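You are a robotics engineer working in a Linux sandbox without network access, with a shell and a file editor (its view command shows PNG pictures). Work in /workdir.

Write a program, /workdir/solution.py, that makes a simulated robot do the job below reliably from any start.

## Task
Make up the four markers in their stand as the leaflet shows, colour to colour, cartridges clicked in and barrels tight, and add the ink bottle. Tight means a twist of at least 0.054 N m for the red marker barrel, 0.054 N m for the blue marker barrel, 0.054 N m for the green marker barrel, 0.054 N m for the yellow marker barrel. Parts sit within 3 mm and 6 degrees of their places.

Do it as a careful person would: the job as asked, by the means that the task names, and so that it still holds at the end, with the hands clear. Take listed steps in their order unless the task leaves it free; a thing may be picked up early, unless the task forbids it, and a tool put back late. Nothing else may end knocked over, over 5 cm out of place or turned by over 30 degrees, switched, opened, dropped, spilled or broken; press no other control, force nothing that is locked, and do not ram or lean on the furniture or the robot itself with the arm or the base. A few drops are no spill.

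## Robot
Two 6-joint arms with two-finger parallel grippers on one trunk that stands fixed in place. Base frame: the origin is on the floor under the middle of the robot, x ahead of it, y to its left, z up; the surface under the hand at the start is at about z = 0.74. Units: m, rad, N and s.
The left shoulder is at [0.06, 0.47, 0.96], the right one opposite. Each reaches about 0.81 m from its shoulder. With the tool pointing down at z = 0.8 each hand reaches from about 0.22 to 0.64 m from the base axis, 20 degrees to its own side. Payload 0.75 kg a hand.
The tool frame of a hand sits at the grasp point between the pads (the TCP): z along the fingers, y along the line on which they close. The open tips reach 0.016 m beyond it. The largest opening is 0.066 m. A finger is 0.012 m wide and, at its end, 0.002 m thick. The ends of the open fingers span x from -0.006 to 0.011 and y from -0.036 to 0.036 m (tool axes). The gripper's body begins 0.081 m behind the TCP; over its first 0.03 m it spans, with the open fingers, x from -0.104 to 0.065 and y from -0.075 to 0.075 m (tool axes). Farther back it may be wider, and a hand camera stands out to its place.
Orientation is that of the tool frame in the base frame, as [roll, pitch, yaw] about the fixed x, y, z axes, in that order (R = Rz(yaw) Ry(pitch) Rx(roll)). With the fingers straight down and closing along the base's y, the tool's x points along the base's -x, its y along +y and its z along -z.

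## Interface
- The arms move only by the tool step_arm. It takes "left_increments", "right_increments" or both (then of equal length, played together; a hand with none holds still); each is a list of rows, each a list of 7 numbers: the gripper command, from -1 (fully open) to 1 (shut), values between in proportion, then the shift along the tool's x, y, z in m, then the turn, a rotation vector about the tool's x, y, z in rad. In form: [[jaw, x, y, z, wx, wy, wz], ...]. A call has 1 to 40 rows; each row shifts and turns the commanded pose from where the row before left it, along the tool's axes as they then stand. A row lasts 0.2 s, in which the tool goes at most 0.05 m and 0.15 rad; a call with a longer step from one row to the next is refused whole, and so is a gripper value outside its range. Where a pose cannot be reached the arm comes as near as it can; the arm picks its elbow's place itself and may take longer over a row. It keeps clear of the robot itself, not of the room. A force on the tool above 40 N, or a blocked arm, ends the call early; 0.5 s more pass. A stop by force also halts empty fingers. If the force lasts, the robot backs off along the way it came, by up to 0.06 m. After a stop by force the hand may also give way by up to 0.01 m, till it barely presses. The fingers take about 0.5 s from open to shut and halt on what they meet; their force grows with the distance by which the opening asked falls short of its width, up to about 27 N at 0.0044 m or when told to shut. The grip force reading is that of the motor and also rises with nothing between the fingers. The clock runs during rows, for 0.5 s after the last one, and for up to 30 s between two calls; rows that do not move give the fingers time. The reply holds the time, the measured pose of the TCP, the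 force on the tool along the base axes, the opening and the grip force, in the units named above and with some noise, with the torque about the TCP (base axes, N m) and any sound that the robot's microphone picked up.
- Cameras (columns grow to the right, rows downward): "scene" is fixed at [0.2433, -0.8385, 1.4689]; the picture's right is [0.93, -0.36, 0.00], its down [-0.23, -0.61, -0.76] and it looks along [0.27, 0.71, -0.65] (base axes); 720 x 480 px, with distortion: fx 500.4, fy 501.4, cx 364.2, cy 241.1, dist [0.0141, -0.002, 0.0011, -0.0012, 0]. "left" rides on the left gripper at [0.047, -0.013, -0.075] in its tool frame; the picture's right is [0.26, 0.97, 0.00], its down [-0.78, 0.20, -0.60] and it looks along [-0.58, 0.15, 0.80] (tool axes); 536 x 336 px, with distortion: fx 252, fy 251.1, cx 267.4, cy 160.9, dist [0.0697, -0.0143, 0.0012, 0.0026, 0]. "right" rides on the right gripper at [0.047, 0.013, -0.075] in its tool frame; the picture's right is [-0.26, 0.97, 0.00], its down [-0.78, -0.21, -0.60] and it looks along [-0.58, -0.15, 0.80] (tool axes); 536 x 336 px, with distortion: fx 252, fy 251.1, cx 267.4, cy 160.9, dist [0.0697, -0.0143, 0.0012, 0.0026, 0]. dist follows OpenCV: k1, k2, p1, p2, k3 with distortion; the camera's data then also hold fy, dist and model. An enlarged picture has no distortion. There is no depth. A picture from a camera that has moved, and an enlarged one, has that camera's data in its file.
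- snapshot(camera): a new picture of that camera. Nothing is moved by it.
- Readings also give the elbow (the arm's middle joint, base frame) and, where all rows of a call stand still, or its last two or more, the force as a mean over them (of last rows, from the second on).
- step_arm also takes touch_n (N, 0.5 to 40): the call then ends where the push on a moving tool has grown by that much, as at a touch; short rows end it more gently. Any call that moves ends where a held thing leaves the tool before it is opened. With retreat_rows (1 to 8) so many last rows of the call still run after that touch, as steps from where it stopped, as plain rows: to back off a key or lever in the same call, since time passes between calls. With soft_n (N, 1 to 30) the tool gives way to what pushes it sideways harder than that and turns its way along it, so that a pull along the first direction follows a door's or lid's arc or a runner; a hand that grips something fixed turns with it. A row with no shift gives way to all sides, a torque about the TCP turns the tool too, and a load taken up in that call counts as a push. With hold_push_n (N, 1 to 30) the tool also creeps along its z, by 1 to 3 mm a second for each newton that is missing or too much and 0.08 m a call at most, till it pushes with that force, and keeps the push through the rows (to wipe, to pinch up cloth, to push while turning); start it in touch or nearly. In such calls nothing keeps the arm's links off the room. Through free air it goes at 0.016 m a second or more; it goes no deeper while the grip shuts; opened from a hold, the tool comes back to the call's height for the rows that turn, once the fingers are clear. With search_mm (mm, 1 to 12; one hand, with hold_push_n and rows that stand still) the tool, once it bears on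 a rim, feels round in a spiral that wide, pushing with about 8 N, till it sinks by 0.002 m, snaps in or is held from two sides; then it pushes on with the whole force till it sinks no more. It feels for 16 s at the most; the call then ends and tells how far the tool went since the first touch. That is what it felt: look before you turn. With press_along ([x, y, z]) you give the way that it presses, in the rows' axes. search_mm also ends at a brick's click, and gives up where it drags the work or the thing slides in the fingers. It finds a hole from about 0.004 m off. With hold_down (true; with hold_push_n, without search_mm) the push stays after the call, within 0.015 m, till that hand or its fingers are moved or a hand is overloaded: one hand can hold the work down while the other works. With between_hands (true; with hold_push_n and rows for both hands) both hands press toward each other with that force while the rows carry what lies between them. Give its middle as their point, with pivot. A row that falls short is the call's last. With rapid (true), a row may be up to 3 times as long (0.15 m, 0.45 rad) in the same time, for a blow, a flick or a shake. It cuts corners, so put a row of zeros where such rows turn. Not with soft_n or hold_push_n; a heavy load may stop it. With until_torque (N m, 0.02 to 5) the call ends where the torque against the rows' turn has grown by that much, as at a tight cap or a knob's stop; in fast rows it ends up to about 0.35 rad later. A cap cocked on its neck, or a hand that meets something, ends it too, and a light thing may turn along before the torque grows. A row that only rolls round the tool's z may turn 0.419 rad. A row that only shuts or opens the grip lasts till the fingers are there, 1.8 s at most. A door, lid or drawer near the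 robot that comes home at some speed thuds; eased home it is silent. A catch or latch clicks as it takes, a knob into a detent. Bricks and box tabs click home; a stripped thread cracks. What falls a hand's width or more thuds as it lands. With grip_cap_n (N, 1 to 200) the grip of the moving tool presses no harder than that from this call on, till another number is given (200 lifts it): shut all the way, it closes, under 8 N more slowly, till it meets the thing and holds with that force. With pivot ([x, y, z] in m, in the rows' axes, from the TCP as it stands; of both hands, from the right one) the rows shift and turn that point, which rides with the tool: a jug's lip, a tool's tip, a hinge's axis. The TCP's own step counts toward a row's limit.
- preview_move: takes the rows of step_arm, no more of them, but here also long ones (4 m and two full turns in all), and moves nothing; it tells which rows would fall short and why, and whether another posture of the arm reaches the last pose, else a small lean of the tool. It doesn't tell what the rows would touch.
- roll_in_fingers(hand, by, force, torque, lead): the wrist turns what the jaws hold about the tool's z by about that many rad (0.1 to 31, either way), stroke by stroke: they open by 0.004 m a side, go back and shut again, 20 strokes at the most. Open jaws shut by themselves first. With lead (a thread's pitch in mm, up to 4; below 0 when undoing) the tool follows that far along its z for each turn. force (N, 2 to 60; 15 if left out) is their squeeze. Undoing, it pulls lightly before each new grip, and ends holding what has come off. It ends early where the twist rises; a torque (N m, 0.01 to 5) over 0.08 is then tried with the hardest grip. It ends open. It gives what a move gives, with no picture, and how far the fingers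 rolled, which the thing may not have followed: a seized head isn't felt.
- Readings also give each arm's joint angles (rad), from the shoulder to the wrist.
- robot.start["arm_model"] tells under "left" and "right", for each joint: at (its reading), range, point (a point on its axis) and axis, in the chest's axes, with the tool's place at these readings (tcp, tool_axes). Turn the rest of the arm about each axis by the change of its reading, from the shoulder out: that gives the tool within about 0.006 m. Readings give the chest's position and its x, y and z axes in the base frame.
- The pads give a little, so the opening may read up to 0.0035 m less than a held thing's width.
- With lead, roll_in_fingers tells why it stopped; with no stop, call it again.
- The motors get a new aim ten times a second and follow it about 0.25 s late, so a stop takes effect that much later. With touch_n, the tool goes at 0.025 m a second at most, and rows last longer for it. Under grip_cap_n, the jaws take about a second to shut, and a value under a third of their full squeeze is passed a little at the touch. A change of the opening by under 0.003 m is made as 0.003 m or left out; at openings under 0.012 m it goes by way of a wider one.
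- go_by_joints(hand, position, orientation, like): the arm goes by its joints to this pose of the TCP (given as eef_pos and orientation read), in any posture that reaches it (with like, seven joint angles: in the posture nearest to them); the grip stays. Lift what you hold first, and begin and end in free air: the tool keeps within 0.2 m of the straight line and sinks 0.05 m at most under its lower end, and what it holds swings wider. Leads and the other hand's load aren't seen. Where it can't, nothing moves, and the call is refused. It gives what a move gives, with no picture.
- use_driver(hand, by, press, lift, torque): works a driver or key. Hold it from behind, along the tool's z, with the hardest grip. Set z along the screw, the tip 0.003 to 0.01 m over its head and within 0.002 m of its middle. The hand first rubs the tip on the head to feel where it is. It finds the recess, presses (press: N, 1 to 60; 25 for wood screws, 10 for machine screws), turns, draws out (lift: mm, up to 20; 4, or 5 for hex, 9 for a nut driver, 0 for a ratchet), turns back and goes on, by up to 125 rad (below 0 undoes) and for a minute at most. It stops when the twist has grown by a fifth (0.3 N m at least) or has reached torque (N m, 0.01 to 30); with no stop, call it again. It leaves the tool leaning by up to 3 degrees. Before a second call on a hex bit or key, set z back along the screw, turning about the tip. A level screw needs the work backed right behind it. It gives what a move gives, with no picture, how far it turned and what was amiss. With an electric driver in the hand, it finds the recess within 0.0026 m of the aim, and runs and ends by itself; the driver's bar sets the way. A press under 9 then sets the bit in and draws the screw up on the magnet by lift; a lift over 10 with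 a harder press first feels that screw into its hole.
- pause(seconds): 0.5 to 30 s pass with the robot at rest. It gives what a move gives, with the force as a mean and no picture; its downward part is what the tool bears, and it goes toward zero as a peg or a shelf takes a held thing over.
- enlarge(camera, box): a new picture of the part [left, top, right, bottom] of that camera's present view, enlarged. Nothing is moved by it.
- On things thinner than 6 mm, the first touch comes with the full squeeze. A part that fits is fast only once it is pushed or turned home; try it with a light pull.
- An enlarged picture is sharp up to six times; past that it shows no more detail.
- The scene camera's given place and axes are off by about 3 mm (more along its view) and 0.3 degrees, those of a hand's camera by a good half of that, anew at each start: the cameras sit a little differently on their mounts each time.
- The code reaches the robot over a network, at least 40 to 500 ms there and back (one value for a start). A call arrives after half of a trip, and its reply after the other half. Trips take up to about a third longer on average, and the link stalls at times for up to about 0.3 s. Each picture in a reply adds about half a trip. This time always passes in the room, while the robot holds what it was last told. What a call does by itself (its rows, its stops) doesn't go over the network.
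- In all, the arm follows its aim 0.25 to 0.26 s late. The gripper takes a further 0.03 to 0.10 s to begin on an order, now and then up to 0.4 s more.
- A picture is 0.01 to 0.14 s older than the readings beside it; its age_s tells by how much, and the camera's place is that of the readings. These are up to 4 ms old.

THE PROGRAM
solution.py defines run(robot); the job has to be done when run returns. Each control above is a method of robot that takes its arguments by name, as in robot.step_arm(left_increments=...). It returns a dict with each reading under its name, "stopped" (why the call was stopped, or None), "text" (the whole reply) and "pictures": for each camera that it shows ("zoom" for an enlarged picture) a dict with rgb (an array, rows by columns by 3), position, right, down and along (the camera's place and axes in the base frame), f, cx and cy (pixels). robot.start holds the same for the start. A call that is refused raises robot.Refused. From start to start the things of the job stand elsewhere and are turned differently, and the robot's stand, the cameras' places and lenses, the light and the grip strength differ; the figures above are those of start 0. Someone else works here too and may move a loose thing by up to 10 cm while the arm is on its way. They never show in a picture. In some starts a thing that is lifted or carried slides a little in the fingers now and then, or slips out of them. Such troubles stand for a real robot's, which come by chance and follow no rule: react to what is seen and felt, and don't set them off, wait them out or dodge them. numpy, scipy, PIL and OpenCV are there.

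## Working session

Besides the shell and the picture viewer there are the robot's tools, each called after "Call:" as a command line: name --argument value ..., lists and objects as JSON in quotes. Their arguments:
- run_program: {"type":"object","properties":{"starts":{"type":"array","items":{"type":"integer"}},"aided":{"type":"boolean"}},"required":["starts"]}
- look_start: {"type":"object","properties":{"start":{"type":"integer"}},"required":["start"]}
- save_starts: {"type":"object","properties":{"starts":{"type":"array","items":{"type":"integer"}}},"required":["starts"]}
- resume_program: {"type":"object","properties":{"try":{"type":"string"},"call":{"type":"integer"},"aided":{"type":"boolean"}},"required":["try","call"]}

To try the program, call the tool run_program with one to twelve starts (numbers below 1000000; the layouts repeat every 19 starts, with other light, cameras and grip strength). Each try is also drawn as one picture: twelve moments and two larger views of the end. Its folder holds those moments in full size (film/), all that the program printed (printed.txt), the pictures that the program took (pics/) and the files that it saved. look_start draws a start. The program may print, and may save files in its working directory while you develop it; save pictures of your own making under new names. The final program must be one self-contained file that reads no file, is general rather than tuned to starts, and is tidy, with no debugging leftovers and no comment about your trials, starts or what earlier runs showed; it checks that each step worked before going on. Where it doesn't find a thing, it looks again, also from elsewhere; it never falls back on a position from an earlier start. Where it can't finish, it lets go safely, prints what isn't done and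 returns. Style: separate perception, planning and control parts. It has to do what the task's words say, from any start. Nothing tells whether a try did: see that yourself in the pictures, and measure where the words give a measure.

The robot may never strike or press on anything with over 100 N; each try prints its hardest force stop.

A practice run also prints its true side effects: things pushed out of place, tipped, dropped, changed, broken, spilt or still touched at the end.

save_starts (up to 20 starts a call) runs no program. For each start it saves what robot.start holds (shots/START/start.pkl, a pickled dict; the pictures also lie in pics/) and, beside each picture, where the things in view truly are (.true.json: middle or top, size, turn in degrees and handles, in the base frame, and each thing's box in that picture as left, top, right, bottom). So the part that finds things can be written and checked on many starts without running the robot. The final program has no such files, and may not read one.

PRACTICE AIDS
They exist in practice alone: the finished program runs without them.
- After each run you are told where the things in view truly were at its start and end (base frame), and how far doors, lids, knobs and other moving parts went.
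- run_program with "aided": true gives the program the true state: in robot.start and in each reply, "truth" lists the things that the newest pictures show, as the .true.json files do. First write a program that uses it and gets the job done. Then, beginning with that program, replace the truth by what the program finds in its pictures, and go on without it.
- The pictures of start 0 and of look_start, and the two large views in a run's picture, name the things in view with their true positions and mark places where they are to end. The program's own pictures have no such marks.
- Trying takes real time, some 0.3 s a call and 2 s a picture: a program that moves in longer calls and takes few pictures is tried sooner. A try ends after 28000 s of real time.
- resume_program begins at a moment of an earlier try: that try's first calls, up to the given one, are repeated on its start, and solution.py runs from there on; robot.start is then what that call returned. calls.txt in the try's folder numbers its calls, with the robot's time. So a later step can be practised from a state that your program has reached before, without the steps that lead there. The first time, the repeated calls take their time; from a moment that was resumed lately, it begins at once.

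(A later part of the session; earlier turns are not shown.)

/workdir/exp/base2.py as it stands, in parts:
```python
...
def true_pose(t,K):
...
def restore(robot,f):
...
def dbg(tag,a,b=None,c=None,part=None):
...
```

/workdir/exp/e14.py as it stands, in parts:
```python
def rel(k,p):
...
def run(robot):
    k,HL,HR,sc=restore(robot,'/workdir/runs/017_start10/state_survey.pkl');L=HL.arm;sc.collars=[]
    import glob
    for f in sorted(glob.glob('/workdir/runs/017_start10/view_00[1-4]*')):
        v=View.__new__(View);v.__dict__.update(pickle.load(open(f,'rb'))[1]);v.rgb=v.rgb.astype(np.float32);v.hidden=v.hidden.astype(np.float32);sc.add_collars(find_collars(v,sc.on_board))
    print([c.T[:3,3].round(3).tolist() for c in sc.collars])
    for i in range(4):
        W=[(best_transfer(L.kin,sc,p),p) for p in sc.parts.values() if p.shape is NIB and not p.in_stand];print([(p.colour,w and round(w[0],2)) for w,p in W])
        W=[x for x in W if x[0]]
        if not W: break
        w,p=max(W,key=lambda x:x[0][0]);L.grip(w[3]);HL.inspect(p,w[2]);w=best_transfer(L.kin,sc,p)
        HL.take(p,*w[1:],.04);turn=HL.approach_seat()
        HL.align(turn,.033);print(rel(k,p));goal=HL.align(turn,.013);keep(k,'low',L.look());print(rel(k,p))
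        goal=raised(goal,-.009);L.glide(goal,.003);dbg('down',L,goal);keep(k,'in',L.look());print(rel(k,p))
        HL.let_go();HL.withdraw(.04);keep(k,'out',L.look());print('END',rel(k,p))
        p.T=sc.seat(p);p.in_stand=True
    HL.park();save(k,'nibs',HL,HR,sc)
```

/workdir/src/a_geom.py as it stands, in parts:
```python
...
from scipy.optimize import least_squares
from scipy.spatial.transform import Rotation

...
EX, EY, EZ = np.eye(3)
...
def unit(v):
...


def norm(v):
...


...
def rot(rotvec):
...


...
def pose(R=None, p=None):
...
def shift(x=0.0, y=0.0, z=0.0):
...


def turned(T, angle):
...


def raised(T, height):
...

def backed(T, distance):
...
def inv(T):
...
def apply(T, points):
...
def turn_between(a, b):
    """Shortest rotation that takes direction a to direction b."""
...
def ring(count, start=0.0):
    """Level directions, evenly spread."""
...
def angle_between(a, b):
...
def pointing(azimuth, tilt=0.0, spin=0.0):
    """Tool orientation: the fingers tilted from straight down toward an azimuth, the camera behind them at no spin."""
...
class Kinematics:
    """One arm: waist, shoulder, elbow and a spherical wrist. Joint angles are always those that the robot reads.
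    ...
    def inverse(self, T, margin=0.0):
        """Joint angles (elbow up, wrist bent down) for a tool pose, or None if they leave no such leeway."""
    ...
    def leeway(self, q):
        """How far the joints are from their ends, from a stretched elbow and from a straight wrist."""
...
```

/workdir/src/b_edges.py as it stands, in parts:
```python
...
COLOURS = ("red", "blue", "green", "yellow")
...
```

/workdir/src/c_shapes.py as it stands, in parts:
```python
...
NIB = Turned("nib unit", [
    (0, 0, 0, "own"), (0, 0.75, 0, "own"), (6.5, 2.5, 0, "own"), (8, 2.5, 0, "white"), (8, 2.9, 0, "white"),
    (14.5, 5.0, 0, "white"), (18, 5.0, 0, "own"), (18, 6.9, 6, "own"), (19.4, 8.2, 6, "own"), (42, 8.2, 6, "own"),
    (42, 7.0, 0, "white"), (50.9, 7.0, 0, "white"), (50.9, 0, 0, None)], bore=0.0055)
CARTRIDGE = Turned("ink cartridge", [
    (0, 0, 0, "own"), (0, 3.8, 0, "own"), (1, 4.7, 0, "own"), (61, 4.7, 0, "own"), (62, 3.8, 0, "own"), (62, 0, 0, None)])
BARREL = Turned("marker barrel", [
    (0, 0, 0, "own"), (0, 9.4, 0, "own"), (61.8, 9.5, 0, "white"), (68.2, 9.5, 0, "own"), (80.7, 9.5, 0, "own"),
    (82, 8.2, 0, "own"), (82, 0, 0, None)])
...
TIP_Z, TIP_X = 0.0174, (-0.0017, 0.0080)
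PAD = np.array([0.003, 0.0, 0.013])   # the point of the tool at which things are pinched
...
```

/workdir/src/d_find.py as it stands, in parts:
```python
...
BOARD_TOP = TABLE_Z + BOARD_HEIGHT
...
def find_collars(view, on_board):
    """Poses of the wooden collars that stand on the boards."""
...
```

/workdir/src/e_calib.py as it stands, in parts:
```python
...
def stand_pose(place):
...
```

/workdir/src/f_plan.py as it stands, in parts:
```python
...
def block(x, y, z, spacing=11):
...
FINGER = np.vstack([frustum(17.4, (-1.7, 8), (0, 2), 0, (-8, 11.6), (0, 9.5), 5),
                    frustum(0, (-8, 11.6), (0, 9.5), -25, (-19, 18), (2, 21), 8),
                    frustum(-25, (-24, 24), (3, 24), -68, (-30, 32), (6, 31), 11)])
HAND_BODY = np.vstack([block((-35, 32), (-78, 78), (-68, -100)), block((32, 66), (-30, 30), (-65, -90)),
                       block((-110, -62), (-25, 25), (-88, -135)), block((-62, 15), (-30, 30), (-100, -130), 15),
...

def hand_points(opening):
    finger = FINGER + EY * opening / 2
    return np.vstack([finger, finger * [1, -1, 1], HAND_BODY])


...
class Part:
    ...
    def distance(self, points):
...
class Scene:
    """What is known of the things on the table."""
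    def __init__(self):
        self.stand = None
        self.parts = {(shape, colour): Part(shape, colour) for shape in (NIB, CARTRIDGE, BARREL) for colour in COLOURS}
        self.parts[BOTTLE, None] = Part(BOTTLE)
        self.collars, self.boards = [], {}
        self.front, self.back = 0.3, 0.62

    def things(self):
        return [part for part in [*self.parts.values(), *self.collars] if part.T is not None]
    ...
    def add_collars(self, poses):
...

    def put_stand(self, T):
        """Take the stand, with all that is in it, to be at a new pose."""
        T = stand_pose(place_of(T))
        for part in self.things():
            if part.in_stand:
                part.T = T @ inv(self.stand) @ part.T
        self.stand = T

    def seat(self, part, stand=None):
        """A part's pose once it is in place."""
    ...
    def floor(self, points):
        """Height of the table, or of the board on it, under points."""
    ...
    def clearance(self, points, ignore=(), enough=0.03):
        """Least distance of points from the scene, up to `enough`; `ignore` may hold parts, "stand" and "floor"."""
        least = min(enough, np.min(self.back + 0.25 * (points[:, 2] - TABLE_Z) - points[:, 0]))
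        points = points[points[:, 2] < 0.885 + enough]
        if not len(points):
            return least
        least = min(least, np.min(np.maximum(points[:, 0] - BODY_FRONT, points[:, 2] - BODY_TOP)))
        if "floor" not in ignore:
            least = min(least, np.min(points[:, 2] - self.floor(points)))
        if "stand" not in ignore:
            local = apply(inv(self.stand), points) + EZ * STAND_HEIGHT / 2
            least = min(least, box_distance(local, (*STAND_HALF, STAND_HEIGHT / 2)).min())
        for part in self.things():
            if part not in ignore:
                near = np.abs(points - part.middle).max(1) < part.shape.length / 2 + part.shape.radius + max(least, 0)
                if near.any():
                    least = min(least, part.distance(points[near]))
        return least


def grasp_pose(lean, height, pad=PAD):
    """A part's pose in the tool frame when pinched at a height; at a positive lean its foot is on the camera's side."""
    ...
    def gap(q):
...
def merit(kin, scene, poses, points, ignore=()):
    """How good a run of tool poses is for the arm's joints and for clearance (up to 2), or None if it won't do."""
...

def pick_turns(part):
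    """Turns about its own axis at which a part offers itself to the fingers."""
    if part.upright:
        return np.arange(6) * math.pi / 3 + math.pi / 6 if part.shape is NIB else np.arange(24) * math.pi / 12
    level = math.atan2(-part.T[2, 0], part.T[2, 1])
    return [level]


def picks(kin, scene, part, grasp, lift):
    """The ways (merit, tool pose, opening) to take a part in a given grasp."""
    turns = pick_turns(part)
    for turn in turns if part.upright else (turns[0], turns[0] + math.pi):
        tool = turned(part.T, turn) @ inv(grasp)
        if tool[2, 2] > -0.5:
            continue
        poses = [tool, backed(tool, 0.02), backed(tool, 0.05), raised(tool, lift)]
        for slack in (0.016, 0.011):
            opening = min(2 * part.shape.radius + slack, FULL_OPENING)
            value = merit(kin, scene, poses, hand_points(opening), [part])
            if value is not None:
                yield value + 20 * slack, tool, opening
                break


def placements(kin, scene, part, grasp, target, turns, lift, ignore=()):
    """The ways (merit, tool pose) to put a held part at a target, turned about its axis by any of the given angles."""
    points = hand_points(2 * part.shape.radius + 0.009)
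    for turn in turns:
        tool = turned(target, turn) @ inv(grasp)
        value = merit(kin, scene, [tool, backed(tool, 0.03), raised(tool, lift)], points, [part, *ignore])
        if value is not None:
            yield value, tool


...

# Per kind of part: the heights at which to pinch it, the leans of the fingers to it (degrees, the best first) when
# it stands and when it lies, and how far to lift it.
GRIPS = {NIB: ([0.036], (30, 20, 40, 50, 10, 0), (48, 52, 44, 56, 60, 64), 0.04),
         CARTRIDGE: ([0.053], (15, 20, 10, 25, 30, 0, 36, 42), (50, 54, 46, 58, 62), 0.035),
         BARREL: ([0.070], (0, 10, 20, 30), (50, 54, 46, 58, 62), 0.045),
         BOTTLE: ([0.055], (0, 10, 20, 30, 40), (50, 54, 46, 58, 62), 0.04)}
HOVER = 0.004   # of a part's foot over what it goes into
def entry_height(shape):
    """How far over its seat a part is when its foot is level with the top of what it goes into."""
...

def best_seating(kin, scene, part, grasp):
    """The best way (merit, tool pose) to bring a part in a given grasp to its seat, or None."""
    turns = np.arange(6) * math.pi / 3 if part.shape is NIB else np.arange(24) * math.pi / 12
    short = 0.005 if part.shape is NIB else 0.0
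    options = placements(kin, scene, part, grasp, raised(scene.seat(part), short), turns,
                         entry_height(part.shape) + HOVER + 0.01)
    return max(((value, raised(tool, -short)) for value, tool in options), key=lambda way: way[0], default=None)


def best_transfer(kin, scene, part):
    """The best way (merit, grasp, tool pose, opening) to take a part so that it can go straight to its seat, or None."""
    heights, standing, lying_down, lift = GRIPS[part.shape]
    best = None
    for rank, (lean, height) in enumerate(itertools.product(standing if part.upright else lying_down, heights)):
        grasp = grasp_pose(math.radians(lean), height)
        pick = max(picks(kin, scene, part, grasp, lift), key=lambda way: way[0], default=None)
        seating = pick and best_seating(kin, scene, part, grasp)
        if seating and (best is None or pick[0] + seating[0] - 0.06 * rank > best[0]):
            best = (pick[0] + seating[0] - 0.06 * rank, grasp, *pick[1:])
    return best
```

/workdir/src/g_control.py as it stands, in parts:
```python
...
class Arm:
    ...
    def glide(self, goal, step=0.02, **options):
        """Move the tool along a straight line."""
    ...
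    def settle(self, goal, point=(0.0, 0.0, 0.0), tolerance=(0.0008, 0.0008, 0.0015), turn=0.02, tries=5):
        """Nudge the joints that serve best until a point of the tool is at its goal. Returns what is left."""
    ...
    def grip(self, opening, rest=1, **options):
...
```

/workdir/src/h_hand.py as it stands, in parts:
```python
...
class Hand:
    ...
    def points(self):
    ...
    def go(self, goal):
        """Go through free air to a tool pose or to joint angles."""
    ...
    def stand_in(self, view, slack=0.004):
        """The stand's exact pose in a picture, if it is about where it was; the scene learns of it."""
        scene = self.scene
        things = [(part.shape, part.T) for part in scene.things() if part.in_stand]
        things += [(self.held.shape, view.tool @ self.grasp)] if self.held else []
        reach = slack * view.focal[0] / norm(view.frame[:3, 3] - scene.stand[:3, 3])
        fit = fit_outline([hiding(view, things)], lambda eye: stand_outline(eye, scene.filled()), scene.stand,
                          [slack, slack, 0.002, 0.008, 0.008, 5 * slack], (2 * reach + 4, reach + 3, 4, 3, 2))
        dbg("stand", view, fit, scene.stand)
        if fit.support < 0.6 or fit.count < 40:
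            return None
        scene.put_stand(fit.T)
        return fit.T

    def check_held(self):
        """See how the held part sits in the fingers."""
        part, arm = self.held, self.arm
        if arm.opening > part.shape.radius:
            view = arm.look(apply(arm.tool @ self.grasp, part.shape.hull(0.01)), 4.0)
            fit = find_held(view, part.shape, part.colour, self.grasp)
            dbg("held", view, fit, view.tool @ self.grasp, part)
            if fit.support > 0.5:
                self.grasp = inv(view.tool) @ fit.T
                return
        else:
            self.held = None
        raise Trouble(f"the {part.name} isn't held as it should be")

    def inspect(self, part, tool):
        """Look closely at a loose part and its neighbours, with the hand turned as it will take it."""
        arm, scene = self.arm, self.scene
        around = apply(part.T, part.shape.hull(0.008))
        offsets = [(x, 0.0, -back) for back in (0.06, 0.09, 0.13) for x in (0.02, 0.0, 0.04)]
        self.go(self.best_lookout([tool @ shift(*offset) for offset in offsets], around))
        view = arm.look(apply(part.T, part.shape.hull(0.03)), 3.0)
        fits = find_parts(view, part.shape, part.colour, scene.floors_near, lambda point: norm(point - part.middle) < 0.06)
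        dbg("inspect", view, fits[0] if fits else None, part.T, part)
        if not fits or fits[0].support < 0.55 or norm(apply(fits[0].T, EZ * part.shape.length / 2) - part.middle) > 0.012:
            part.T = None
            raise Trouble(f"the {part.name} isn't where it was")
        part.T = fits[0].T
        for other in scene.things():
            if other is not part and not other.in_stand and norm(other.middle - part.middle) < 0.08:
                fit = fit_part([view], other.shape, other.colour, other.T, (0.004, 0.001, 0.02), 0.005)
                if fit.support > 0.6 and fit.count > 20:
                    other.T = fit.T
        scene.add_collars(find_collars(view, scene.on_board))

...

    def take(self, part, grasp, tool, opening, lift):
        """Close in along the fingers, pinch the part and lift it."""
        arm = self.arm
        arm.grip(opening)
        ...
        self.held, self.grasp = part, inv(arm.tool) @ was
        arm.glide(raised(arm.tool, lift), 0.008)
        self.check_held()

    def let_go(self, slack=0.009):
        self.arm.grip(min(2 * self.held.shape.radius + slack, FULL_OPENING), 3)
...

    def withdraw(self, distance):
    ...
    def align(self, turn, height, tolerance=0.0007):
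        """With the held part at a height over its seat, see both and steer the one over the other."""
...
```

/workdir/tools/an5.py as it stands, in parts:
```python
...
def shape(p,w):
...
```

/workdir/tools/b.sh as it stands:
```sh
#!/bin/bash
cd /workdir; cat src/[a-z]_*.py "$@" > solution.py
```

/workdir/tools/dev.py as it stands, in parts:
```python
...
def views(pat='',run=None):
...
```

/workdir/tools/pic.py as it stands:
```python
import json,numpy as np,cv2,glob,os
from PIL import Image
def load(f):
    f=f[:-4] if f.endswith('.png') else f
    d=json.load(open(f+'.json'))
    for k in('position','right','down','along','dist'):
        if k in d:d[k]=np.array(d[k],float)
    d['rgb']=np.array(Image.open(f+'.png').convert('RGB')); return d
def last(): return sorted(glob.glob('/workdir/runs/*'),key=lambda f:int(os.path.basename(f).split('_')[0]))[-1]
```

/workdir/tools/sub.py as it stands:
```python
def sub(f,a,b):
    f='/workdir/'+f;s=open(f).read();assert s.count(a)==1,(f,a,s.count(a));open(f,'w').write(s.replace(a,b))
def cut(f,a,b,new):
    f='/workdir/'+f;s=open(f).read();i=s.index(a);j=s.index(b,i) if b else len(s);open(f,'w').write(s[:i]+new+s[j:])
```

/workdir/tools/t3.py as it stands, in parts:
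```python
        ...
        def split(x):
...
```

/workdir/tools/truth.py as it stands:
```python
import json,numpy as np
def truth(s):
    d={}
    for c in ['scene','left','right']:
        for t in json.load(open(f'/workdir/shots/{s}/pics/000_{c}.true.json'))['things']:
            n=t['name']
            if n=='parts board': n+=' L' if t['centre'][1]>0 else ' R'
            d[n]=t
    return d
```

View /workdir/v/a.png

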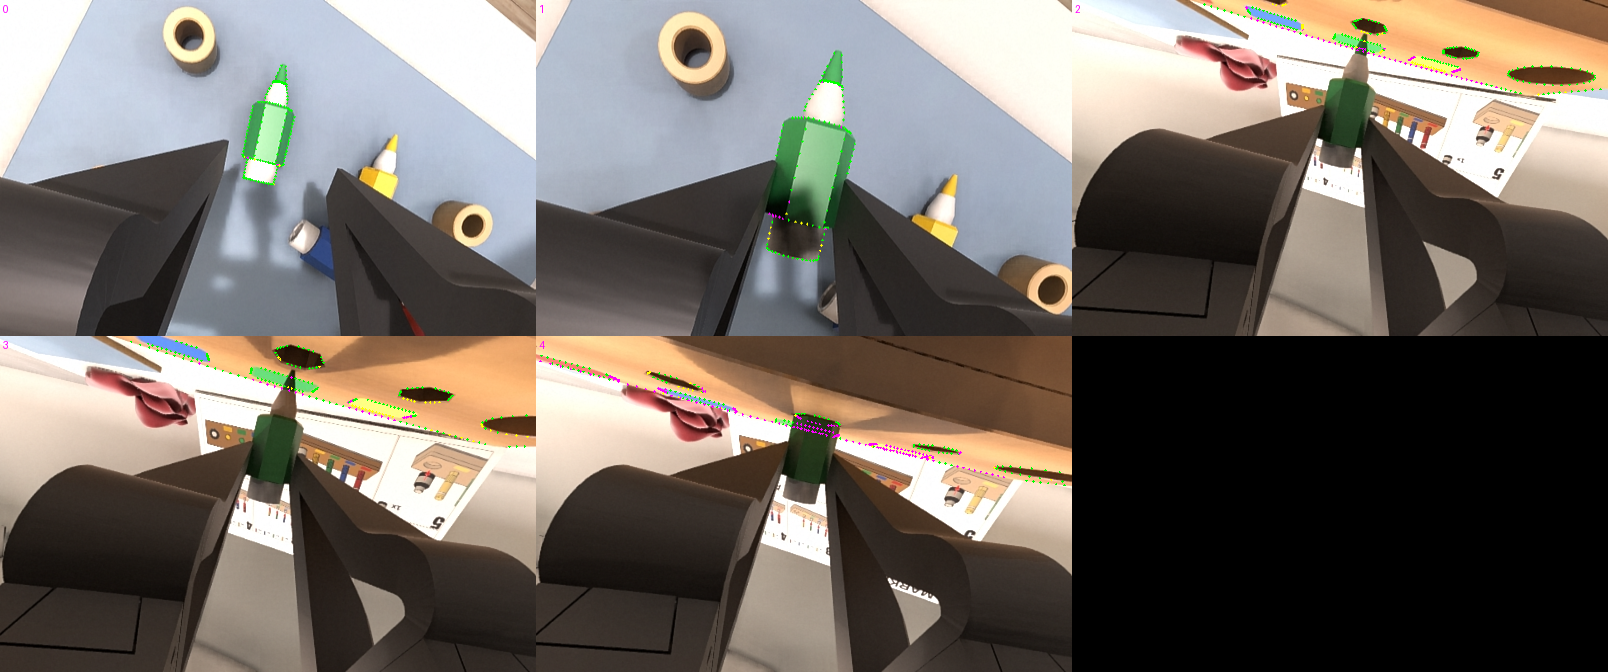

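```bash
cd /workdir && python3 - <<'EOF'
exec(open('tools/sub.py').read())
sub('src/h_hand.py','fit.support < 0.6 or fit.count < 40','fit.support < 0.45 or fit.count < 60')
sub('exp/e14.py',"HL.align(turn,.033);print(rel(k,p));goal=HL.align(turn,.013);keep","goal=HL.align(turn,.033);print(rel(k,p));goal=raised(goal,-.02);L.glide(goal,.004);L.settle(goal,apply(HL.grasp,EZ*.018),(.0008,.0008,.002));dbg('low',L,goal);keep")
cut('exp/e14.py','        if not W: break','        w,p=max','''        if not W:
            W=[(best_restaging(L.kin,sc,p),p) for p in sc.parts.values() if p.shape is NIB and not p.in_stand]
            w,p=max([x for x in W if x[0]],key=lambda x:x[0][0]);L.grip(w[3]);HL.inspect(p,w[2]);w=best_restaging(L.kin,sc,p)
            HL.take(p,*w[1:4],.04);HL.put_down(w[4]);W=[(best_transfer(L.kin,sc,p),p)]
''')
EOF
cat >> src/f_plan.py <<'EOF'


def free_spots(scene, part):
    """Places on the boards and on the table next to them with room around, the nearest to a part first."""
    spots = []
    for board in scene.boards.values():
        for x, y in itertools.product(np.arange(-0.12, 0.13, 0.03), np.arange(-0.21, 0.22, 0.03)):
            spot = apply(board, [x, y, 0.0])
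            around = spot + ring(8) * (part.shape.length / 2 + 0.008)
            floors = scene.floor(around)
            spot[2] = around[:, 2] = floors.max() + 0.01
            if np.ptp(floors) == 0 and around[:, 0].min() > scene.front + 0.01:
                if scene.clearance(np.vstack([around, spot]), [part, "floor"]) > 0.008:
                    spots.append(spot - EZ * 0.01)
    return sorted(spots, key=lambda spot: norm(spot - part.middle))


def best_restaging(kin, scene, part, receiver=None):
    """A way (merit, grasp, tool pose, opening, pose to leave it in) to move a part to where it is easy to take."""
    heights, standing, _, lift = GRIPS[part.shape]
    leans, heights = (standing, heights) if part.upright else ((90, 80, 100, 70, 110, 60, 120), (0.032, 0.038, 0.025))
    ways = [(value - 0.02 * rank, grasp, tool, opening)
            for rank, (lean, height) in enumerate(itertools.product(leans, heights))
            for grasp in [grasp_pose(math.radians(lean), height)]
            for value, tool, opening in picks(kin, scene, part, grasp, lift)]
    if not ways:
        return None
    was, middle, best = part.T, part.middle, None
    ground = np.append(middle[:2], scene.floor(middle))
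    value, grasp, tool, opening = max(ways, key=lambda way: way[0])
    for rank, spot in enumerate(free_spots(scene, part)[:60:2]):
        for azimuth in np.arange(8) * math.pi / 4:
            move = pose(rot(EZ * azimuth), spot) @ pose(p=-ground)
            down = merit(kin, scene, [move @ tool, raised(move @ tool, lift)], hand_points(opening), [part])
            if down is None:
                continue
            part.T = move @ was
            onward = best_transfer(receiver or kin, scene, part, quick=True)
            part.T = was
            if onward and (best is None or value + down + onward[0] - 0.02 * rank > best[0]):
                best = (value + down + onward[0] - 0.02 * rank, grasp, tool, opening, move @ was)
        if best and rank >= 4:
            break
    return best
EOF
python3 - <<'EOF'
exec(open('/workdir/tools/sub.py').read())
sub('src/f_plan.py','def best_transfer(kin, scene, part):','def best_transfer(kin, scene, part, quick=False):')
sub('src/f_plan.py','''    best = None
    for rank, (lean, height) in enumerate(itertools.product(standing if part.upright else lying_down, heights)):
''','''    leans, best = standing if part.upright else lying_down, None
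    for rank, (lean, height) in enumerate(itertools.product(leans[1:2] if quick else leans, heights)):
''')
sub('src/h_hand.py','''    def let_go(''','''    def put_down(self, T):
        """Leave the held part on the table or a board."""
        part, arm = self.held, self.arm
        R = pose(turn_between(T[:3, 2], T[:3, 2]) @ T[:3, :3])
        tool = min((turned(T, turn) @ inv(self.grasp) for turn in np.arange(72) * math.pi / 36),
                   key=lambda option: abs(option[2, 1]) + option[2, 2] + (self.kin.inverse(option, 0.02) is None) * 9)
        self.go(raised(tool, 0.03))
        arm.glide(raised(tool, 0.001), 0.006)
        arm.settle(raised(tool, 0.001), PAD, (0.004, 0.004, 0.001), 0.06, tries=2)
        left = arm.tool @ self.grasp
        self.let_go()
        part.T = left
        self.withdraw(0.03)

    def let_go(''')
sub('src/h_hand.py','''        R = pose(turn_between(T[:3, 2], T[:3, 2]) @ T[:3, :3])
''','')
EOF
tools/b.sh exp/base2.py exp/e14.py
```

```text
(no output)
```

Call:
resume_program --try "017_start10" --call 54 --aided true

```text
start 10: the program crashed; ended at 186 s after 29 calls; force stops 0; side effects: none; picture: runs/021_start10/film.png
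truly, at the start (base frame, m): marker stand middle [0.405, -0.015, 0.76], turned 66.0 degrees; red nib unit middle [0.401, 0.368, 0.756], turned -37.0 degrees; blue nib unit middle [0.393, 0.308, 0.756], turned -4.0 degrees; green nib unit middle [0.356, 0.247, 0.756], turned 108.0 degrees; yellow nib unit middle [0.354, 0.305, 0.756], turned 102.0 degrees; ink bottle middle [0.313, -0.446, 0.779], turned -9.0 degrees; red ink cartridge middle [0.511, 0.255, 0.779], turned -90.0 degrees; red marker barrel middle [0.442, -0.407, 0.789], turned -83.0 degrees; blue ink cartridge middle [0.512, 0.371, 0.779], turned -90.0 degrees; blue marker barrel middle [0.43, -0.318, 0.789], turned -83.0 degrees; green ink cartridge middle [0.51, 0.197, 0.779], turned -90.0 degrees; green marker barrel middle [0.346, -0.329, 0.789], turned -83.0 degrees; yellow ink cartridge middle [0.511, 0.313, 0.779], turned -90.0 degrees; yellow marker barrel middle [0.358, -0.418, 0.789], turned -83.0 degrees; parts board middle [0.456, 0.286, 0.753], turned -90.0 degrees; parts board middle [0.454, -0.385, 0.752], turned -83.0 degrees
truly, at the end (base frame, m): marker stand middle [0.405, -0.015, 0.76], turned 66.0 degrees; red nib unit middle [0.401, 0.368, 0.756], turned -37.0 degrees; blue nib unit middle [0.393, 0.308, 0.756], turned -4.0 degrees; green nib unit middle [0.405, -0.016, 0.787], turned 33.0 degrees; yellow nib unit middle [0.354, 0.305, 0.756], turned 102.0 degrees; ink bottle middle [0.313, -0.446, 0.779], turned -9.0 degrees; red ink cartridge middle [0.511, 0.255, 0.779], turned -90.0 degrees; red marker barrel middle [0.442, -0.407, 0.789], turned -83.0 degrees; blue ink cartridge middle [0.512, 0.371, 0.779], turned -90.0 degrees; blue marker barrel middle [0.43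, -0.318, 0.789], turned -83.0 degrees; green ink cartridge middle [0.51, 0.197, 0.779], turned -90.0 degrees; green marker barrel middle [0.346, -0.329, 0.789], turned -83.0 degrees; yellow ink cartridge middle [0.511, 0.313, 0.779], turned -90.0 degrees; yellow marker barrel middle [0.358, -0.418, 0.789], turned -83.0 degrees; parts board middle [0.456, 0.286, 0.753], turned -90.0 degrees; parts board middle [0.454, -0.385, 0.752], turned -83.0 degrees
[[0.416, 0.352, 0.745], [0.414, 0.201, 0.746], [0.344, 0.202, 0.746], [0.512, 0.312, 0.745], [0.51, 0.254, 0.746], [0.512, 0.37, 0.746], [0.509, 0.195, 0.747], [0.343, 0.353, 0.744]]
[('red', None), ('blue', None), ('green', 3.23), ('yellow', None)]
  inspect 57 v1 ([0.2, 0.2, 0.3, -0.4, 0.2, -0.4], 0.94, 164) ([0.356, 0.247, 0.756], 108.0, 90)
  take 65 [ 0.4 -1.  -0.2] lag [ 0. 12. 11.  2.  9.  1.] F [-0.2, -0.7, 2.6] w 0.0321
  shut 66 [-1.2 -0.6 -0.2] lag [-0. 11. 11.  2.  2.  2.] F [-2.8, 1.2, 4.4] w 0.0174
  held 68 v2 ([-0.2, -0.6, -1.7, 0.8, 0.2, 0.5], 0.88, 128) ([0.357, 0.246, 0.795], 108.0, 90)
  stand 70 v3 ([0.7, -1.0, 0.1, 0.0, -0.1, 0.3], 0.88, 228) 
  stand 73 v4 ([-0.3, 0.9, 0.4, 0.3, -0.1, 0.0], 0.48, 124) 
  align 75 [-0.4 -0.5 -0.8] lag [ 6. 15. -2. -1. 12. -2.] F [-2.6, 9.2, 4.7] w 0.0156
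([-1.3, 0.5, 2.6], 27.0, 1)
  low 77 [ 0.4 -0.3 -1.9] lag [ -2.  13.   2. -10.  -4.   5.] F [-5.4, 8.7, 6.7] w 0.0156
([-0.9, -0.4, -18.4], 27.0, 1)
  down 79 [ 1.1 -1.4  7.1] lag [-1. 26.  1. -7.  5.  6.] F [-4.8, 8.2, 9.3] w 0.0153
([-1.8, -0.8, -18.4], 27.0, 0)
END ([-0.9, -0.4, -18.4], 27.0, 8)
[('red', None), ('blue', None), ('yellow', None)]
Traceback (most recent call last):
  File "solution.py", line 1734, in run
    w,p=max([x for x in W if x[0]],key=lambda x:x[0][0]);L.grip(w[3]);HL.inspect(p,w[2]);w=best_restaging(L.kin,sc,p)
        ~~~^^^^^^^^^^^^^^^^^^^^^^^^^^^^^^^^^^^^^^^^^^^^^
ValueError: max() iterable argument is empty
```

```bash
cd /workdir && cat >> tools/dev.py <<'EOF'
exec(open('/workdir/exp/base2.py').read())
class _R: start=None
def state(run,tag): return restore(_R,glob.glob(f'/workdir/runs/{run}*/state_{tag}.pkl')[0])
EOF
cat > tools/t9.py <<'EOF'
exec(open('/workdir/tools/dev.py').read())
import time
k,HL,HR,sc=state('017','survey');sc.collars=[]
for v in views('survey',run='017')[:4]: sc.add_collars(find_collars(v,sc.on_board))
p=sc.parts[NIB,'green'];p.T=sc.seat(p);p.in_stand=True
for c in('red','blue','yellow'):
    p=sc.parts[NIB,c];print(c,p.middle,p.T[:3,2],len(free_spots(sc,p)))
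    for lean in(90,60):
      for h in(.025,.036):
        G=grasp_pose(math.radians(lean),h)
        for turn in pick_turns(p)+[pick_turns(p)[0]+math.pi]:
            T=turned(p.T,turn)@inv(G)
            if T[2,2]<-.5: P=apply(T,hand_points(.030));print('  ',lean,h,HL.kin.inverse(T,-1),round(sc.clearance(P,[p]),4),round(sc.clearance(P,[p,'floor']),4))
    t0=time.time();w=best_restaging(HL.kin,sc,p);print(w and (w[0],w[4][:3,3]),time.time()-t0)
EOF
python3 tools/t9.py
```

```text
red [0.3991 0.3691 0.7543] [-0.6094 -0.7923 -0.0286] 92
   90 0.025 [ 0.307   0.4169  2.0983 -0.0423  0.6202 -1.8389] -0.006 -0.006
   90 0.036 [ 0.3368  0.4107  2.1126 -0.0433  0.613  -1.8081] -0.006 -0.006
   60 0.025 [ 0.6094  0.4783  2.1755 -0.9365  0.7087 -0.7739] -0.0064 -0.0064
   60 0.036 [ 0.6426  0.479   2.1764 -0.9193  0.7202 -0.7578] -0.0045 -0.0045
None 0.06831121444702148
blue [0.3918 0.3082 0.7557] [-0.0398 -0.9992  0.0063] 95
   90 0.025 [ 0.4526  0.4522  2.0204  0.0138  0.6689 -1.1229] -0.0039 -0.0039
   90 0.036 [ 0.4794  0.4618  2.0011  0.0136  0.6785 -1.0959] -0.0023 -0.0023
   60 0.025 [ 0.6824  0.6418  1.781  -0.4535  1.0991 -0.5959] -0.0039 -0.0039
   60 0.036 [ 0.7027  0.6563  1.7496 -0.4406  1.1202 -0.5906] -0.0026 -0.0026
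None 0.06699109077453613
yellow [0.353  0.305  0.7543] [0.9811 0.1926 0.0212] 92
   90 0.025 [ 0.5134  0.3871  2.1582 -0.0244  0.5825  0.7739] 0.0018 0.0153
   90 0.036 [ 0.4925  0.4031  2.1247 -0.023   0.5996  0.7515] 0.002 0.0077
   60 0.025 [0.3479 0.6362 1.7896 0.2802 1.1692 0.4171] -0.0023 -0.0023
   60 0.036 [0.3346 0.6561 1.7458 0.2712 1.1946 0.4148] -0.0022 -0.0022
None 0.6514449119567871
```

```bash
cd /workdir && python3 - <<'EOF'
exec(open('/workdir/tools/sub.py').read())
cut('src/f_plan.py','HAND_BODY = ','def hand_points','''HAND_BODY = np.vstack([block((-38, 35), (-81, 81), (-65, -100)), block((35, 69), (-32, 32), (-62, -92)),
                       block((-113, -60), (-28, 28), (-86, -137)), block((-60, 15), (-30, 30), (-100, -130), 15),
                       block((-40, 40), (-40, 40), (-130, -240), 20)])


''')
sub('src/f_plan.py','''        self.front, self.back = 0.3, 0.62
''','''        self.front, self.back = 0.3, 0.62
        self.level = 0.0   # how much higher than their nominal heights the floors appeared at the last close look
''')
sub('src/f_plan.py','np.min(points[:, 2] - self.floor(points)))','np.min(points[:, 2] - self.floor(points)) - self.level)')
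sub('src/f_plan.py','''                    least = min(least, part.distance(points[near]))''','''                    least = min(least, part.distance(points[near]) + (0.0 if part.upright else 0.002))''')
sub('src/f_plan.py','''    def put_stand(''','''    def rest(self, part, T, close=False):
        """Take a loose part to be at a pose, set down flat if it nearly is. A close look tells the floor's level."""
        part.T, part.in_stand = T, False
        axis = EZ if part.upright else unit(T[:3, 2] * [1, 1, 0])
        under = part.shape.length / 2 if part.upright else part.shape.radius
        afloat = part.middle[2] - under - self.floor(part.middle)
        if angle_between(axis, T[:3, 2]) < 0.09 and abs(afloat) < 0.006:
            if close:
                self.level = float(np.clip(afloat, -0.003, 0.003))
            middle = part.middle + EZ * (self.level - afloat)
            part.T = pose(turn_between(T[:3, 2], axis) @ T[:3, :3], middle - axis * part.shape.length / 2)

    def put_stand(''')
cut('src/f_plan.py','def pick_turns','def placements','''def pick_turns(part):
    """Turns about its own axis at which a part offers itself to the fingers."""
    if not part.upright:
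        return math.atan2(-part.T[2, 0], part.T[2, 1]) + np.array([0.0, math.pi])
    return np.arange(6) * math.pi / 3 + math.pi / 6 if part.shape is NIB else np.arange(24) * math.pi / 12


def picks(kin, scene, part, lean, height, lift):
    """The ways (merit, tool pose, opening) to pinch a part at a height, the fingers leaning to it by an angle."""
    low, high, radii = part.shape.cylinders.T
    width = 2 * radii[(high > height - 0.006) & (part.upright | (low < height + 0.006))].max()
    for turn in pick_turns(part):
        tool = turned(part.T, turn) @ inv(grasp_pose(math.radians(lean), height))
        if tool[2, 2] > -0.5:
            continue
        tips = apply(tool, [[x, 0, TIP_Z] for x in TIP_X])
        tool = raised(tool, max(0.0, np.max(scene.floor(tips) + scene.level + 0.0025 - tips[:, 2])))
        poses = [tool, backed(tool, 0.02), backed(tool, 0.05), raised(tool, lift)]
        if kin.inverse(tool, 0.04) is not None:
            for slack in (0.016, 0.011, 0.007):
                value = merit(kin, scene, poses, hand_points(width + slack), [part])
                if value is not None:
                    yield value + 40 * slack, tool, width + slack
                    break


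def best_of(ways):
    return max(ways, key=lambda way: way[0], default=None)


''')
cut('src/f_plan.py','def best_seating','def free_spots','''def best_seating(kin, scene, part, grasp):
    """The best way (merit, tool pose) to bring a part in a given grasp to its seat, or None."""
    turns = np.arange(6) * math.pi / 3 if part.shape is NIB else np.arange(24) * math.pi / 12
    short = 0.005 if part.shape is NIB else 0.0
    options = placements(kin, scene, part, grasp, raised(scene.seat(part), short), turns,
                         entry_height(part.shape) + HOVER + 0.01 - short)
    return best_of((value, raised(tool, -short)) for value, tool in options)


def best_transfer(kin, scene, part, quick=False):
    """The best way (merit, tool pose, opening) to take a part so that it can go straight to its seat, or None."""
    height, standing, lying_down, lift = GRIPS[part.shape]
    leans, ways = standing if part.upright else lying_down, []
    for rank, lean in enumerate(leans[1:2] if quick else leans):
        pick = best_of(picks(kin, scene, part, lean, height, lift))
        seating = pick and best_seating(kin, scene, part, inv(pick[1]) @ part.T)
        if seating:
            ways.append((pick[0] + seating[0] - 0.06 * rank, *pick[1:]))
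    return best_of(ways)


''')
for a,b in(('[0.036]','0.036'),('[0.053]','0.053'),('[0.070]','0.070'),('[0.055]','0.055'),('the heights at which','the height at which')): sub('src/f_plan.py',a,b)
cut('src/f_plan.py','def best_restaging',None,'''def best_restaging(kin, scene, part, receiver=None):
    """A way (merit, tool pose, opening, pose to leave it in) to move a part to where it is easy to take, or None."""
    height, standing, _, lift = GRIPS[part.shape]
    grips = itertools.product(standing, [height]) if part.upright else itertools.product(
        (90, 75, 105, 60, 120), part.shape.length * np.array([0.6, 0.75, 0.45, 0.9, 0.23]))
    pick = best_of((value - 0.01 * rank - 0.3 * (not 0.4 < grip[1] / part.shape.length < 0.8), tool, opening)
                   for rank, grip in enumerate(grips) for value, tool, opening in picks(kin, scene, part, *grip, lift))
    if pick is None:
        return None
    was, ground, ways = part.T, np.append(part.middle[:2], scene.floor(part.middle)), []
    for rank, spot in enumerate(free_spots(scene, part)[::2]):
        for azimuth in np.arange(8) * math.pi / 4:
            move = pose(rot(EZ * azimuth), spot) @ pose(p=-ground)
            down = merit(kin, scene, [move @ pick[1], raised(move @ pick[1], lift)], hand_points(pick[2]), [part])
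            if down is not None:
                part.T = move @ was
                onward = best_transfer(receiver or kin, scene, part, quick=True)
                part.T = was
                if onward:
                    ways.append((pick[0] + down + onward[0] - 0.02 * rank, *pick[1:], move @ was))
        if len(ways) > 8:
            break
    return best_of(ways)
''')
sub('src/h_hand.py','def take(self, part, grasp, tool, opening, lift):','def take(self, part, tool, opening):')
sub('src/h_hand.py','raised(arm.tool, lift)','raised(arm.tool, GRIPS[part.shape][3])')
sub('src/h_hand.py','        part.T = fits[0].T\n','        scene.rest(part, fits[0].T, close=True)\n')
sub('src/h_hand.py','                    other.T = fit.T\n','                    scene.rest(other, fit.T)\n')
sub('src/h_hand.py','        part.T = left\n','        self.scene.rest(part, left)\n')
sub('src/h_hand.py','if arm.opening > part.shape.radius:','if arm.opening > 0.004:')
EOF
cat > tools/sim.py <<'EOF'
exec(open('/workdir/tools/dev.py').read())
import time
def layout(s):
    t=truth(s);st=pickle.load(open(f'/workdir/shots/{s}/start.pkl','rb'))
    K={h:Kinematics(st['arm_model'][h],np.array([0,0,.96])) for h in('left','right')}
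    sc=Scene();S=t['marker stand'];sc.stand=stand_pose([*S['centre'][:2],np.radians(S['yaw'])])
    b=t['parts board L'];B=sc.boards[1]=pose(rot(EZ*np.radians(b['yaw']+90)),[*b['centre'][:2],BOARD_TOP])
    if 'parts board R' in t: b=t['parts board R'];sc.boards[-1]=pose(rot(EZ*np.radians(b['yaw']+90)),[*b['centre'][:2],BOARD_TOP])
    else:
        c=np.mean([t[f'{c} marker barrel']['centre'] for c in COLOURS if f'{c} marker barrel' in t],0);sc.boards[-1]=pose(p=[c[0]+.06,c[1]-.017,BOARD_TOP])
    sc.add_collars([B@shift(x,y) for x,y in[(-.111,-.083),(-.041,-.084),(-.111,.067),(-.04,.067),(.055,-.089),(.055,-.031),(.055,.027),(.055,.085)]])
    for p in sc.parts.values():
        if p.name in t: sc.rest(p,true_pose(t[p.name],p.shape))
    sc.back=B[0,3]+.16+.075;sc.front=round((B[0,3]-.215)/.05,0)*.05-.01
    return K['left'],K['right'],sc
if __name__=='__main__':
  for s in range(19):
    L,R,sc=layout(s);sc.stand=stand_pose([max(.38,sc.front+.08),-.08,.9]);log=[];t0=time.time()
    for i in range(10):
        P=[p for p in sc.things() if p.shape is NIB and not p.in_stand]
        if not P: break
        w=best_of((w[0],p) for p in P for w in [best_transfer(L,sc,p)] if w)
        if w: p=w[1];p.T=sc.seat(p);p.in_stand=True;log.append(f'{p.colour} {w[0]:.1f}');continue
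        w=best_of((w[0],p,w) for p in P for w in [best_restaging(L,sc,p)] if w)
        if not w: log.append('STUCK');break
        sc.rest(w[1],w[2][3]);log.append(f're-{w[1].colour} op{w[2][2]*1000:.0f}')
    print(s,log,round(time.time()-t0,1))
EOF
python3 tools/sim.py
```

```text
0 ['green 3.9', 'yellow 3.7', 'blue 3.8', 'STUCK'] 0.7
1 ['yellow 4.0', 'green 3.9', 're-blue op35', 'blue 3.8', 'STUCK'] 3.1
2 ['re-yellow op35', 'yellow 3.9', 're-red op35', 'red 3.8', 're-green op35', 'green 4.0', 'STUCK'] 3.6
3 ['red 3.7', 're-yellow op35', 'yellow 4.0', 're-green op35', 'green 4.0', 'STUCK'] 1.8
4 ['red 3.9', 're-blue op26', 'blue 4.0', 're-green op35', 'green 4.0'] 1.8
5 ['yellow 4.0', 'red 3.4', 're-blue op35', 'blue 4.0', 'STUCK'] 0.9
6 ['yellow 4.0', 'green 3.7', 're-red op35', 'red 3.9', 're-blue op26', 'blue 4.0'] 1.7
7 ['green 3.8', 'yellow 3.7', 're-red op35', 'red 3.8', 're-blue op17', 'blue 4.0'] 1.5
8 ['green 3.9', 're-yellow op35', 'yellow 4.0', 're-blue op35', 'blue 3.8', 'STUCK'] 4.6
9 ['blue 4.0', 'yellow 4.0', 're-green op35', 'green 3.9', 'STUCK'] 4.0
10 ['re-green op35', 'green 4.0', 're-yellow op35', 'blue 4.0', 'yellow 4.0', 'STUCK'] 5.7
11 ['green 4.0', 'red 3.9', 're-blue op26', 'blue 4.0', 'STUCK'] 1.0
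12 ['blue 4.0', 'green 3.8', 'STUCK'] 1.5
13 ['re-blue op35', 'blue 4.0', 're-yellow op35', 'yellow 4.0', 're-green op26', 'green 4.0'] 2.9
14 ['yellow 3.8', 're-blue op35', 'blue 4.0', 'STUCK'] 3.6
15 ['yellow 4.0', 'blue 4.0', 'green 3.9', 'STUCK'] 1.9
16 ['yellow 3.7', 're-blue op35', 'blue 4.0', 're-green op26', 'green 4.0', 'STUCK'] 5.0
17 ['blue 3.8', 'yellow 3.8', 're-green op35', 'green 3.9', 'STUCK'] 4.3
18 ['yellow 4.0', 're-blue op35', 'blue 4.0', 're-green op35', 'green 4.0', 'STUCK'] 6.3
```

```bash
cd /workdir && cat > tools/t10.py <<'EOF'
exec(open('/workdir/tools/sim.py').read().split("if __name__")[0])
L,R,sc=layout(10);sc.boards={};sc.collars=[]
def setall(shape):
    order=[NIB,CARTRIDGE,BARREL]
    for p in sc.parts.values():
        p.T=None
        if p.shape in order[:order.index(shape)+1]: p.T=sc.seat(p);p.in_stand=True
for name,kin,shape,lean,h in(('nib L',L,NIB,50,.036),('cart L20',L,CARTRIDGE,20,.053),('cart L30',L,CARTRIDGE,30,.053),('barrel R',R,BARREL,0,.07)):
    print(name,'   columns y=-.2...0.1; each cell yaw 0,45,90,135')
    for x in(.28,.32,.36,.40,.44,.48):
        row=[]
        for y in np.arange(-.2,.11,.05):
            c=''
            for yaw in np.radians([0,45,90,135]):
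                sc.stand=stand_pose([x,y,yaw]);setall(shape);p=sc.parts[shape,'green'];p.T=None
                w=[best_seating(kin,sc,p,turned(grasp_pose(math.radians(lean),h),r)) for r in((0,math.pi/6) if shape is NIB else(0,))]
                c+='.' if not all(w) else str(min(9,int((min(a[0] for a in w)-1)*10)))
            row.append(c)
        print(x,' '.join(row))
EOF
python3 tools/t10.py
```

```text
nib L    columns y=-.2...0.1; each cell yaw 0,45,90,135
0.28 .... 5... 7..5 8..8 8..8 8.38 8.78
0.32 .... .... 6... 8..6 8..8 8..8 8.48
0.36 .... .3.. 36.. 7572 8487 8588 8288
0.4 .... .6.. .4.. 536. 8.83 8387 8.88
0.44 .... .3.. .3.. ..5. 5.8. 7.82 8.86
0.48 .... .... .3.. ..2. 3.7. 5.8. 7.84
cart L20    columns y=-.2...0.1; each cell yaw 0,45,90,135
0.28 .... 5555 9999 9999 9999 9999 9999
0.32 .... .... 9999 9999 9999 9999 9999
0.36 .... .... 8888 9999 9999 9999 9999
0.4 .... .... .... 9999 9999 9999 9999
0.44 .... .... .... 8888 9999 9999 9999
0.48 .... .... .... .... 9999 9999 9999
cart L30    columns y=-.2...0.1; each cell yaw 0,45,90,135
0.28 .... 9999 9999 9999 9999 9999 9999
0.32 .... 9999 9999 9999 9999 9999 9999
0.36 .... 7777 9999 9999 9999 9999 9999
0.4 .... .... 9999 9999 9999 9999 9999
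0.44 .... .... 7777 9999 9999 9999 9999
0.48 .... .... .... 9999 9999 9999 9999
barrel R    columns y=-.2...0.1; each cell yaw 0,45,90,135
0.28 9999 9999 9999 9999 9999 8888 ....
0.32 9999 9999 9999 9999 9999 .... ....
0.36 9999 9999 9999 9999 9999 .... ....
0.4 9999 9999 9999 9999 .... .... ....
0.44 9999 9999 9999 7777 .... .... ....
0.48 9999 9999 8888 .... .... .... ....
```

```bash
cd /workdir && python3 - <<'EOF'
exec(open('/workdir/tools/sub.py').read())
sub('src/a_geom.py','from scipy.spatial.transform import Rotation','from scipy.spatial import cKDTree\nfrom scipy.spatial.transform import Rotation')
EOF
cat >> src/f_plan.py <<'EOF'


def meetings(shape, given, giver_opening):
    """The grasps (merit, grasp, opening) in which a second hand can take a part by its top from a hand that holds it."""
    other = cKDTree(apply(inv(given), hand_points(giver_opening)))
    opening = 2 * shape.radius + 0.014
    points, found = hand_points(opening), []
    turns = np.arange(6) * math.pi / 3 + math.pi / 6 if shape is NIB else np.arange(12) * math.pi / 6
    for lean, turn in itertools.product((0, 15, 30), turns):
        grasp = turned(grasp_pose(math.radians(lean), GRIPS[shape][0]), turn)
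        gaps = [other.query(apply(inv(grasp), points - EZ * back))[0] for back in (0.0, 0.02)]
        fingers = min(gap[:2 * len(FINGER)].min() for gap in gaps)
        body = min(gap[2 * len(FINGER):].min() for gap in gaps)
        if fingers > 0.005 and body > 0.03:
            found.append((min(fingers, 0.01) / 0.01 + min(body, 0.06) / 0.12 - 0.01 * lean, grasp, opening))
    return sorted(found, key=lambda way: -way[0])


def best_handover(giver, taker, scene, shape, given, giver_opening):
    """The best way (merit, giver's tool pose, taker's grasp, taker's opening) to pass a part on in the air, or None."""
    ways, side = [], np.sign(taker.shoulder[1])
    for value, grasp, opening in meetings(shape, given, giver_opening)[:4]:
        for x, y, azimuth, tilt, spin in itertools.product((0.38, 0.43), (0.0, 0.06 * side), -side * np.radians([60, 90, 120]),
                                                           (0.3, 0.55, 0.8), np.arange(12) * math.pi / 6):
            taking = pose(pointing(azimuth, tilt, spin), [x, y, 0.9])
            giving = taking @ grasp @ inv(given)
            joints = [giver.inverse(giving, 0.15), taker.inverse(taking, 0.15), taker.inverse(backed(taking, 0.06), 0.1)]
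            if all(q is not None for q in joints):
                ease = sum(min(kin.leeway(q), 0.4) - 0.1 * abs(q[3]) for kin, q in zip((giver, taker), joints))
                ways.append((value + ease, giving, grasp, opening))
    for way in sorted(ways, key=lambda way: -way[0]):
        poses = way[1], way[1] @ given @ inv(way[2])
        if all(scene.clearance(apply(T, hand_points(0.03))) > 0.02 for T in poses):
            return way
    return None
EOF
cat > tools/t11.py <<'EOF'
exec(open('/workdir/tools/sim.py').read().split("if __name__")[0])
L,R,sc=layout(10)
for K,lean,h,roll in((NIB,90,.022,0),(NIB,90,.022,.52),(NIB,90,.026,0),(NIB,60,.022,0),(NIB,120,.026,0),(CARTRIDGE,50,.03,0),(CARTRIDGE,60,.03,0),(CARTRIDGE,40,.028,0),(BARREL,90,.04,0)):
  for sg in(1,-1):
    G=turned(grasp_pose(sg*math.radians(lean),h),roll);t0=time.time()
    M=meetings(K,G,2*K.radius);w=best_handover(L,R,sc,K,G,2*K.radius)
    print(K.kind,sg*lean,h,roll,len(M),[round(m[0],2) for m in M[:4]],w and (round(w[0],2),round(np.degrees(angle_between(w[2][:3,2],-EZ))),L.inverse(w[1]).round(1),R.inverse(w[1]@G@inv(w[2])).round(1)),round(time.time()-t0,1))
EOF
python3 tools/t11.py
```

```text
nib unit 90 0.022 0 0 [] None 0.2
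nib unit -90 0.022 0 0 [] None 0.1
nib unit 90 0.022 0.52 0 [] None 0.1
nib unit -90 0.022 0.52 0 [] None 0.1
nib unit 90 0.026 0 0 [] None 0.2
nib unit -90 0.026 0 0 [] None 0.1
nib unit 60 0.022 0 0 [] None 0.1
nib unit -60 0.022 0 0 [] None 0.1
nib unit 120 0.026 0 2 [np.float64(0.71), np.float64(0.71)] (np.float64(1.32), 30, array([ 0.6,  0.8,  1.6,  1.8,  1.3, -2. ]), array([1. , 0.5, 1.5, 0.1, 0.6, 1.4])) 0.3
nib unit -120 0.026 0 6 [np.float64(1.07), np.float64(1.07), np.float64(0.92), np.float64(0.92)] (np.float64(1.59), 0, array([0.6, 0.7, 1.7, 1.8, 1. , 0.8]), array([0.7, 0.6, 1.4, 0.9, 0.8, 0.2])) 0.3
ink cartridge 50 0.03 0 0 [] None 0.2
ink cartridge -50 0.03 0 0 [] None 0.2
ink cartridge 60 0.03 0 0 [] None 0.2
ink cartridge -60 0.03 0 1 [np.float64(0.64)] (np.float64(1.31), 30, array([0.6, 0.8, 1.3, 1.1, 1.2, 1.2]), array([ 1. ,  0.5,  1.5,  0.1,  0.6, -0.1])) 0.3
ink cartridge 40 0.028 0 0 [] None 0.2
ink cartridge -40 0.028 0 0 [] None 0.1
marker barrel 90 0.04 0 9 [np.float64(1.28), 1.2, 1.2, 1.2] (np.float64(1.9), 0, array([ 0.6,  0.6,  1.7,  1.6,  0.8, -2.5]), array([0.9, 0.6, 1.4, 0.1, 0.7, 2.4])) 0.6
marker barrel -90 0.04 0 26 [np.float64(1.45), np.float64(1.36), np.float64(1.36), np.float64(1.35)] (np.float64(2.12), 0, array([0.6, 0.8, 1.3, 1.1, 1.2, 1.1]), array([ 1. ,  0.5,  1.5,  0.1,  0.6, -0.1])) 0.5
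```

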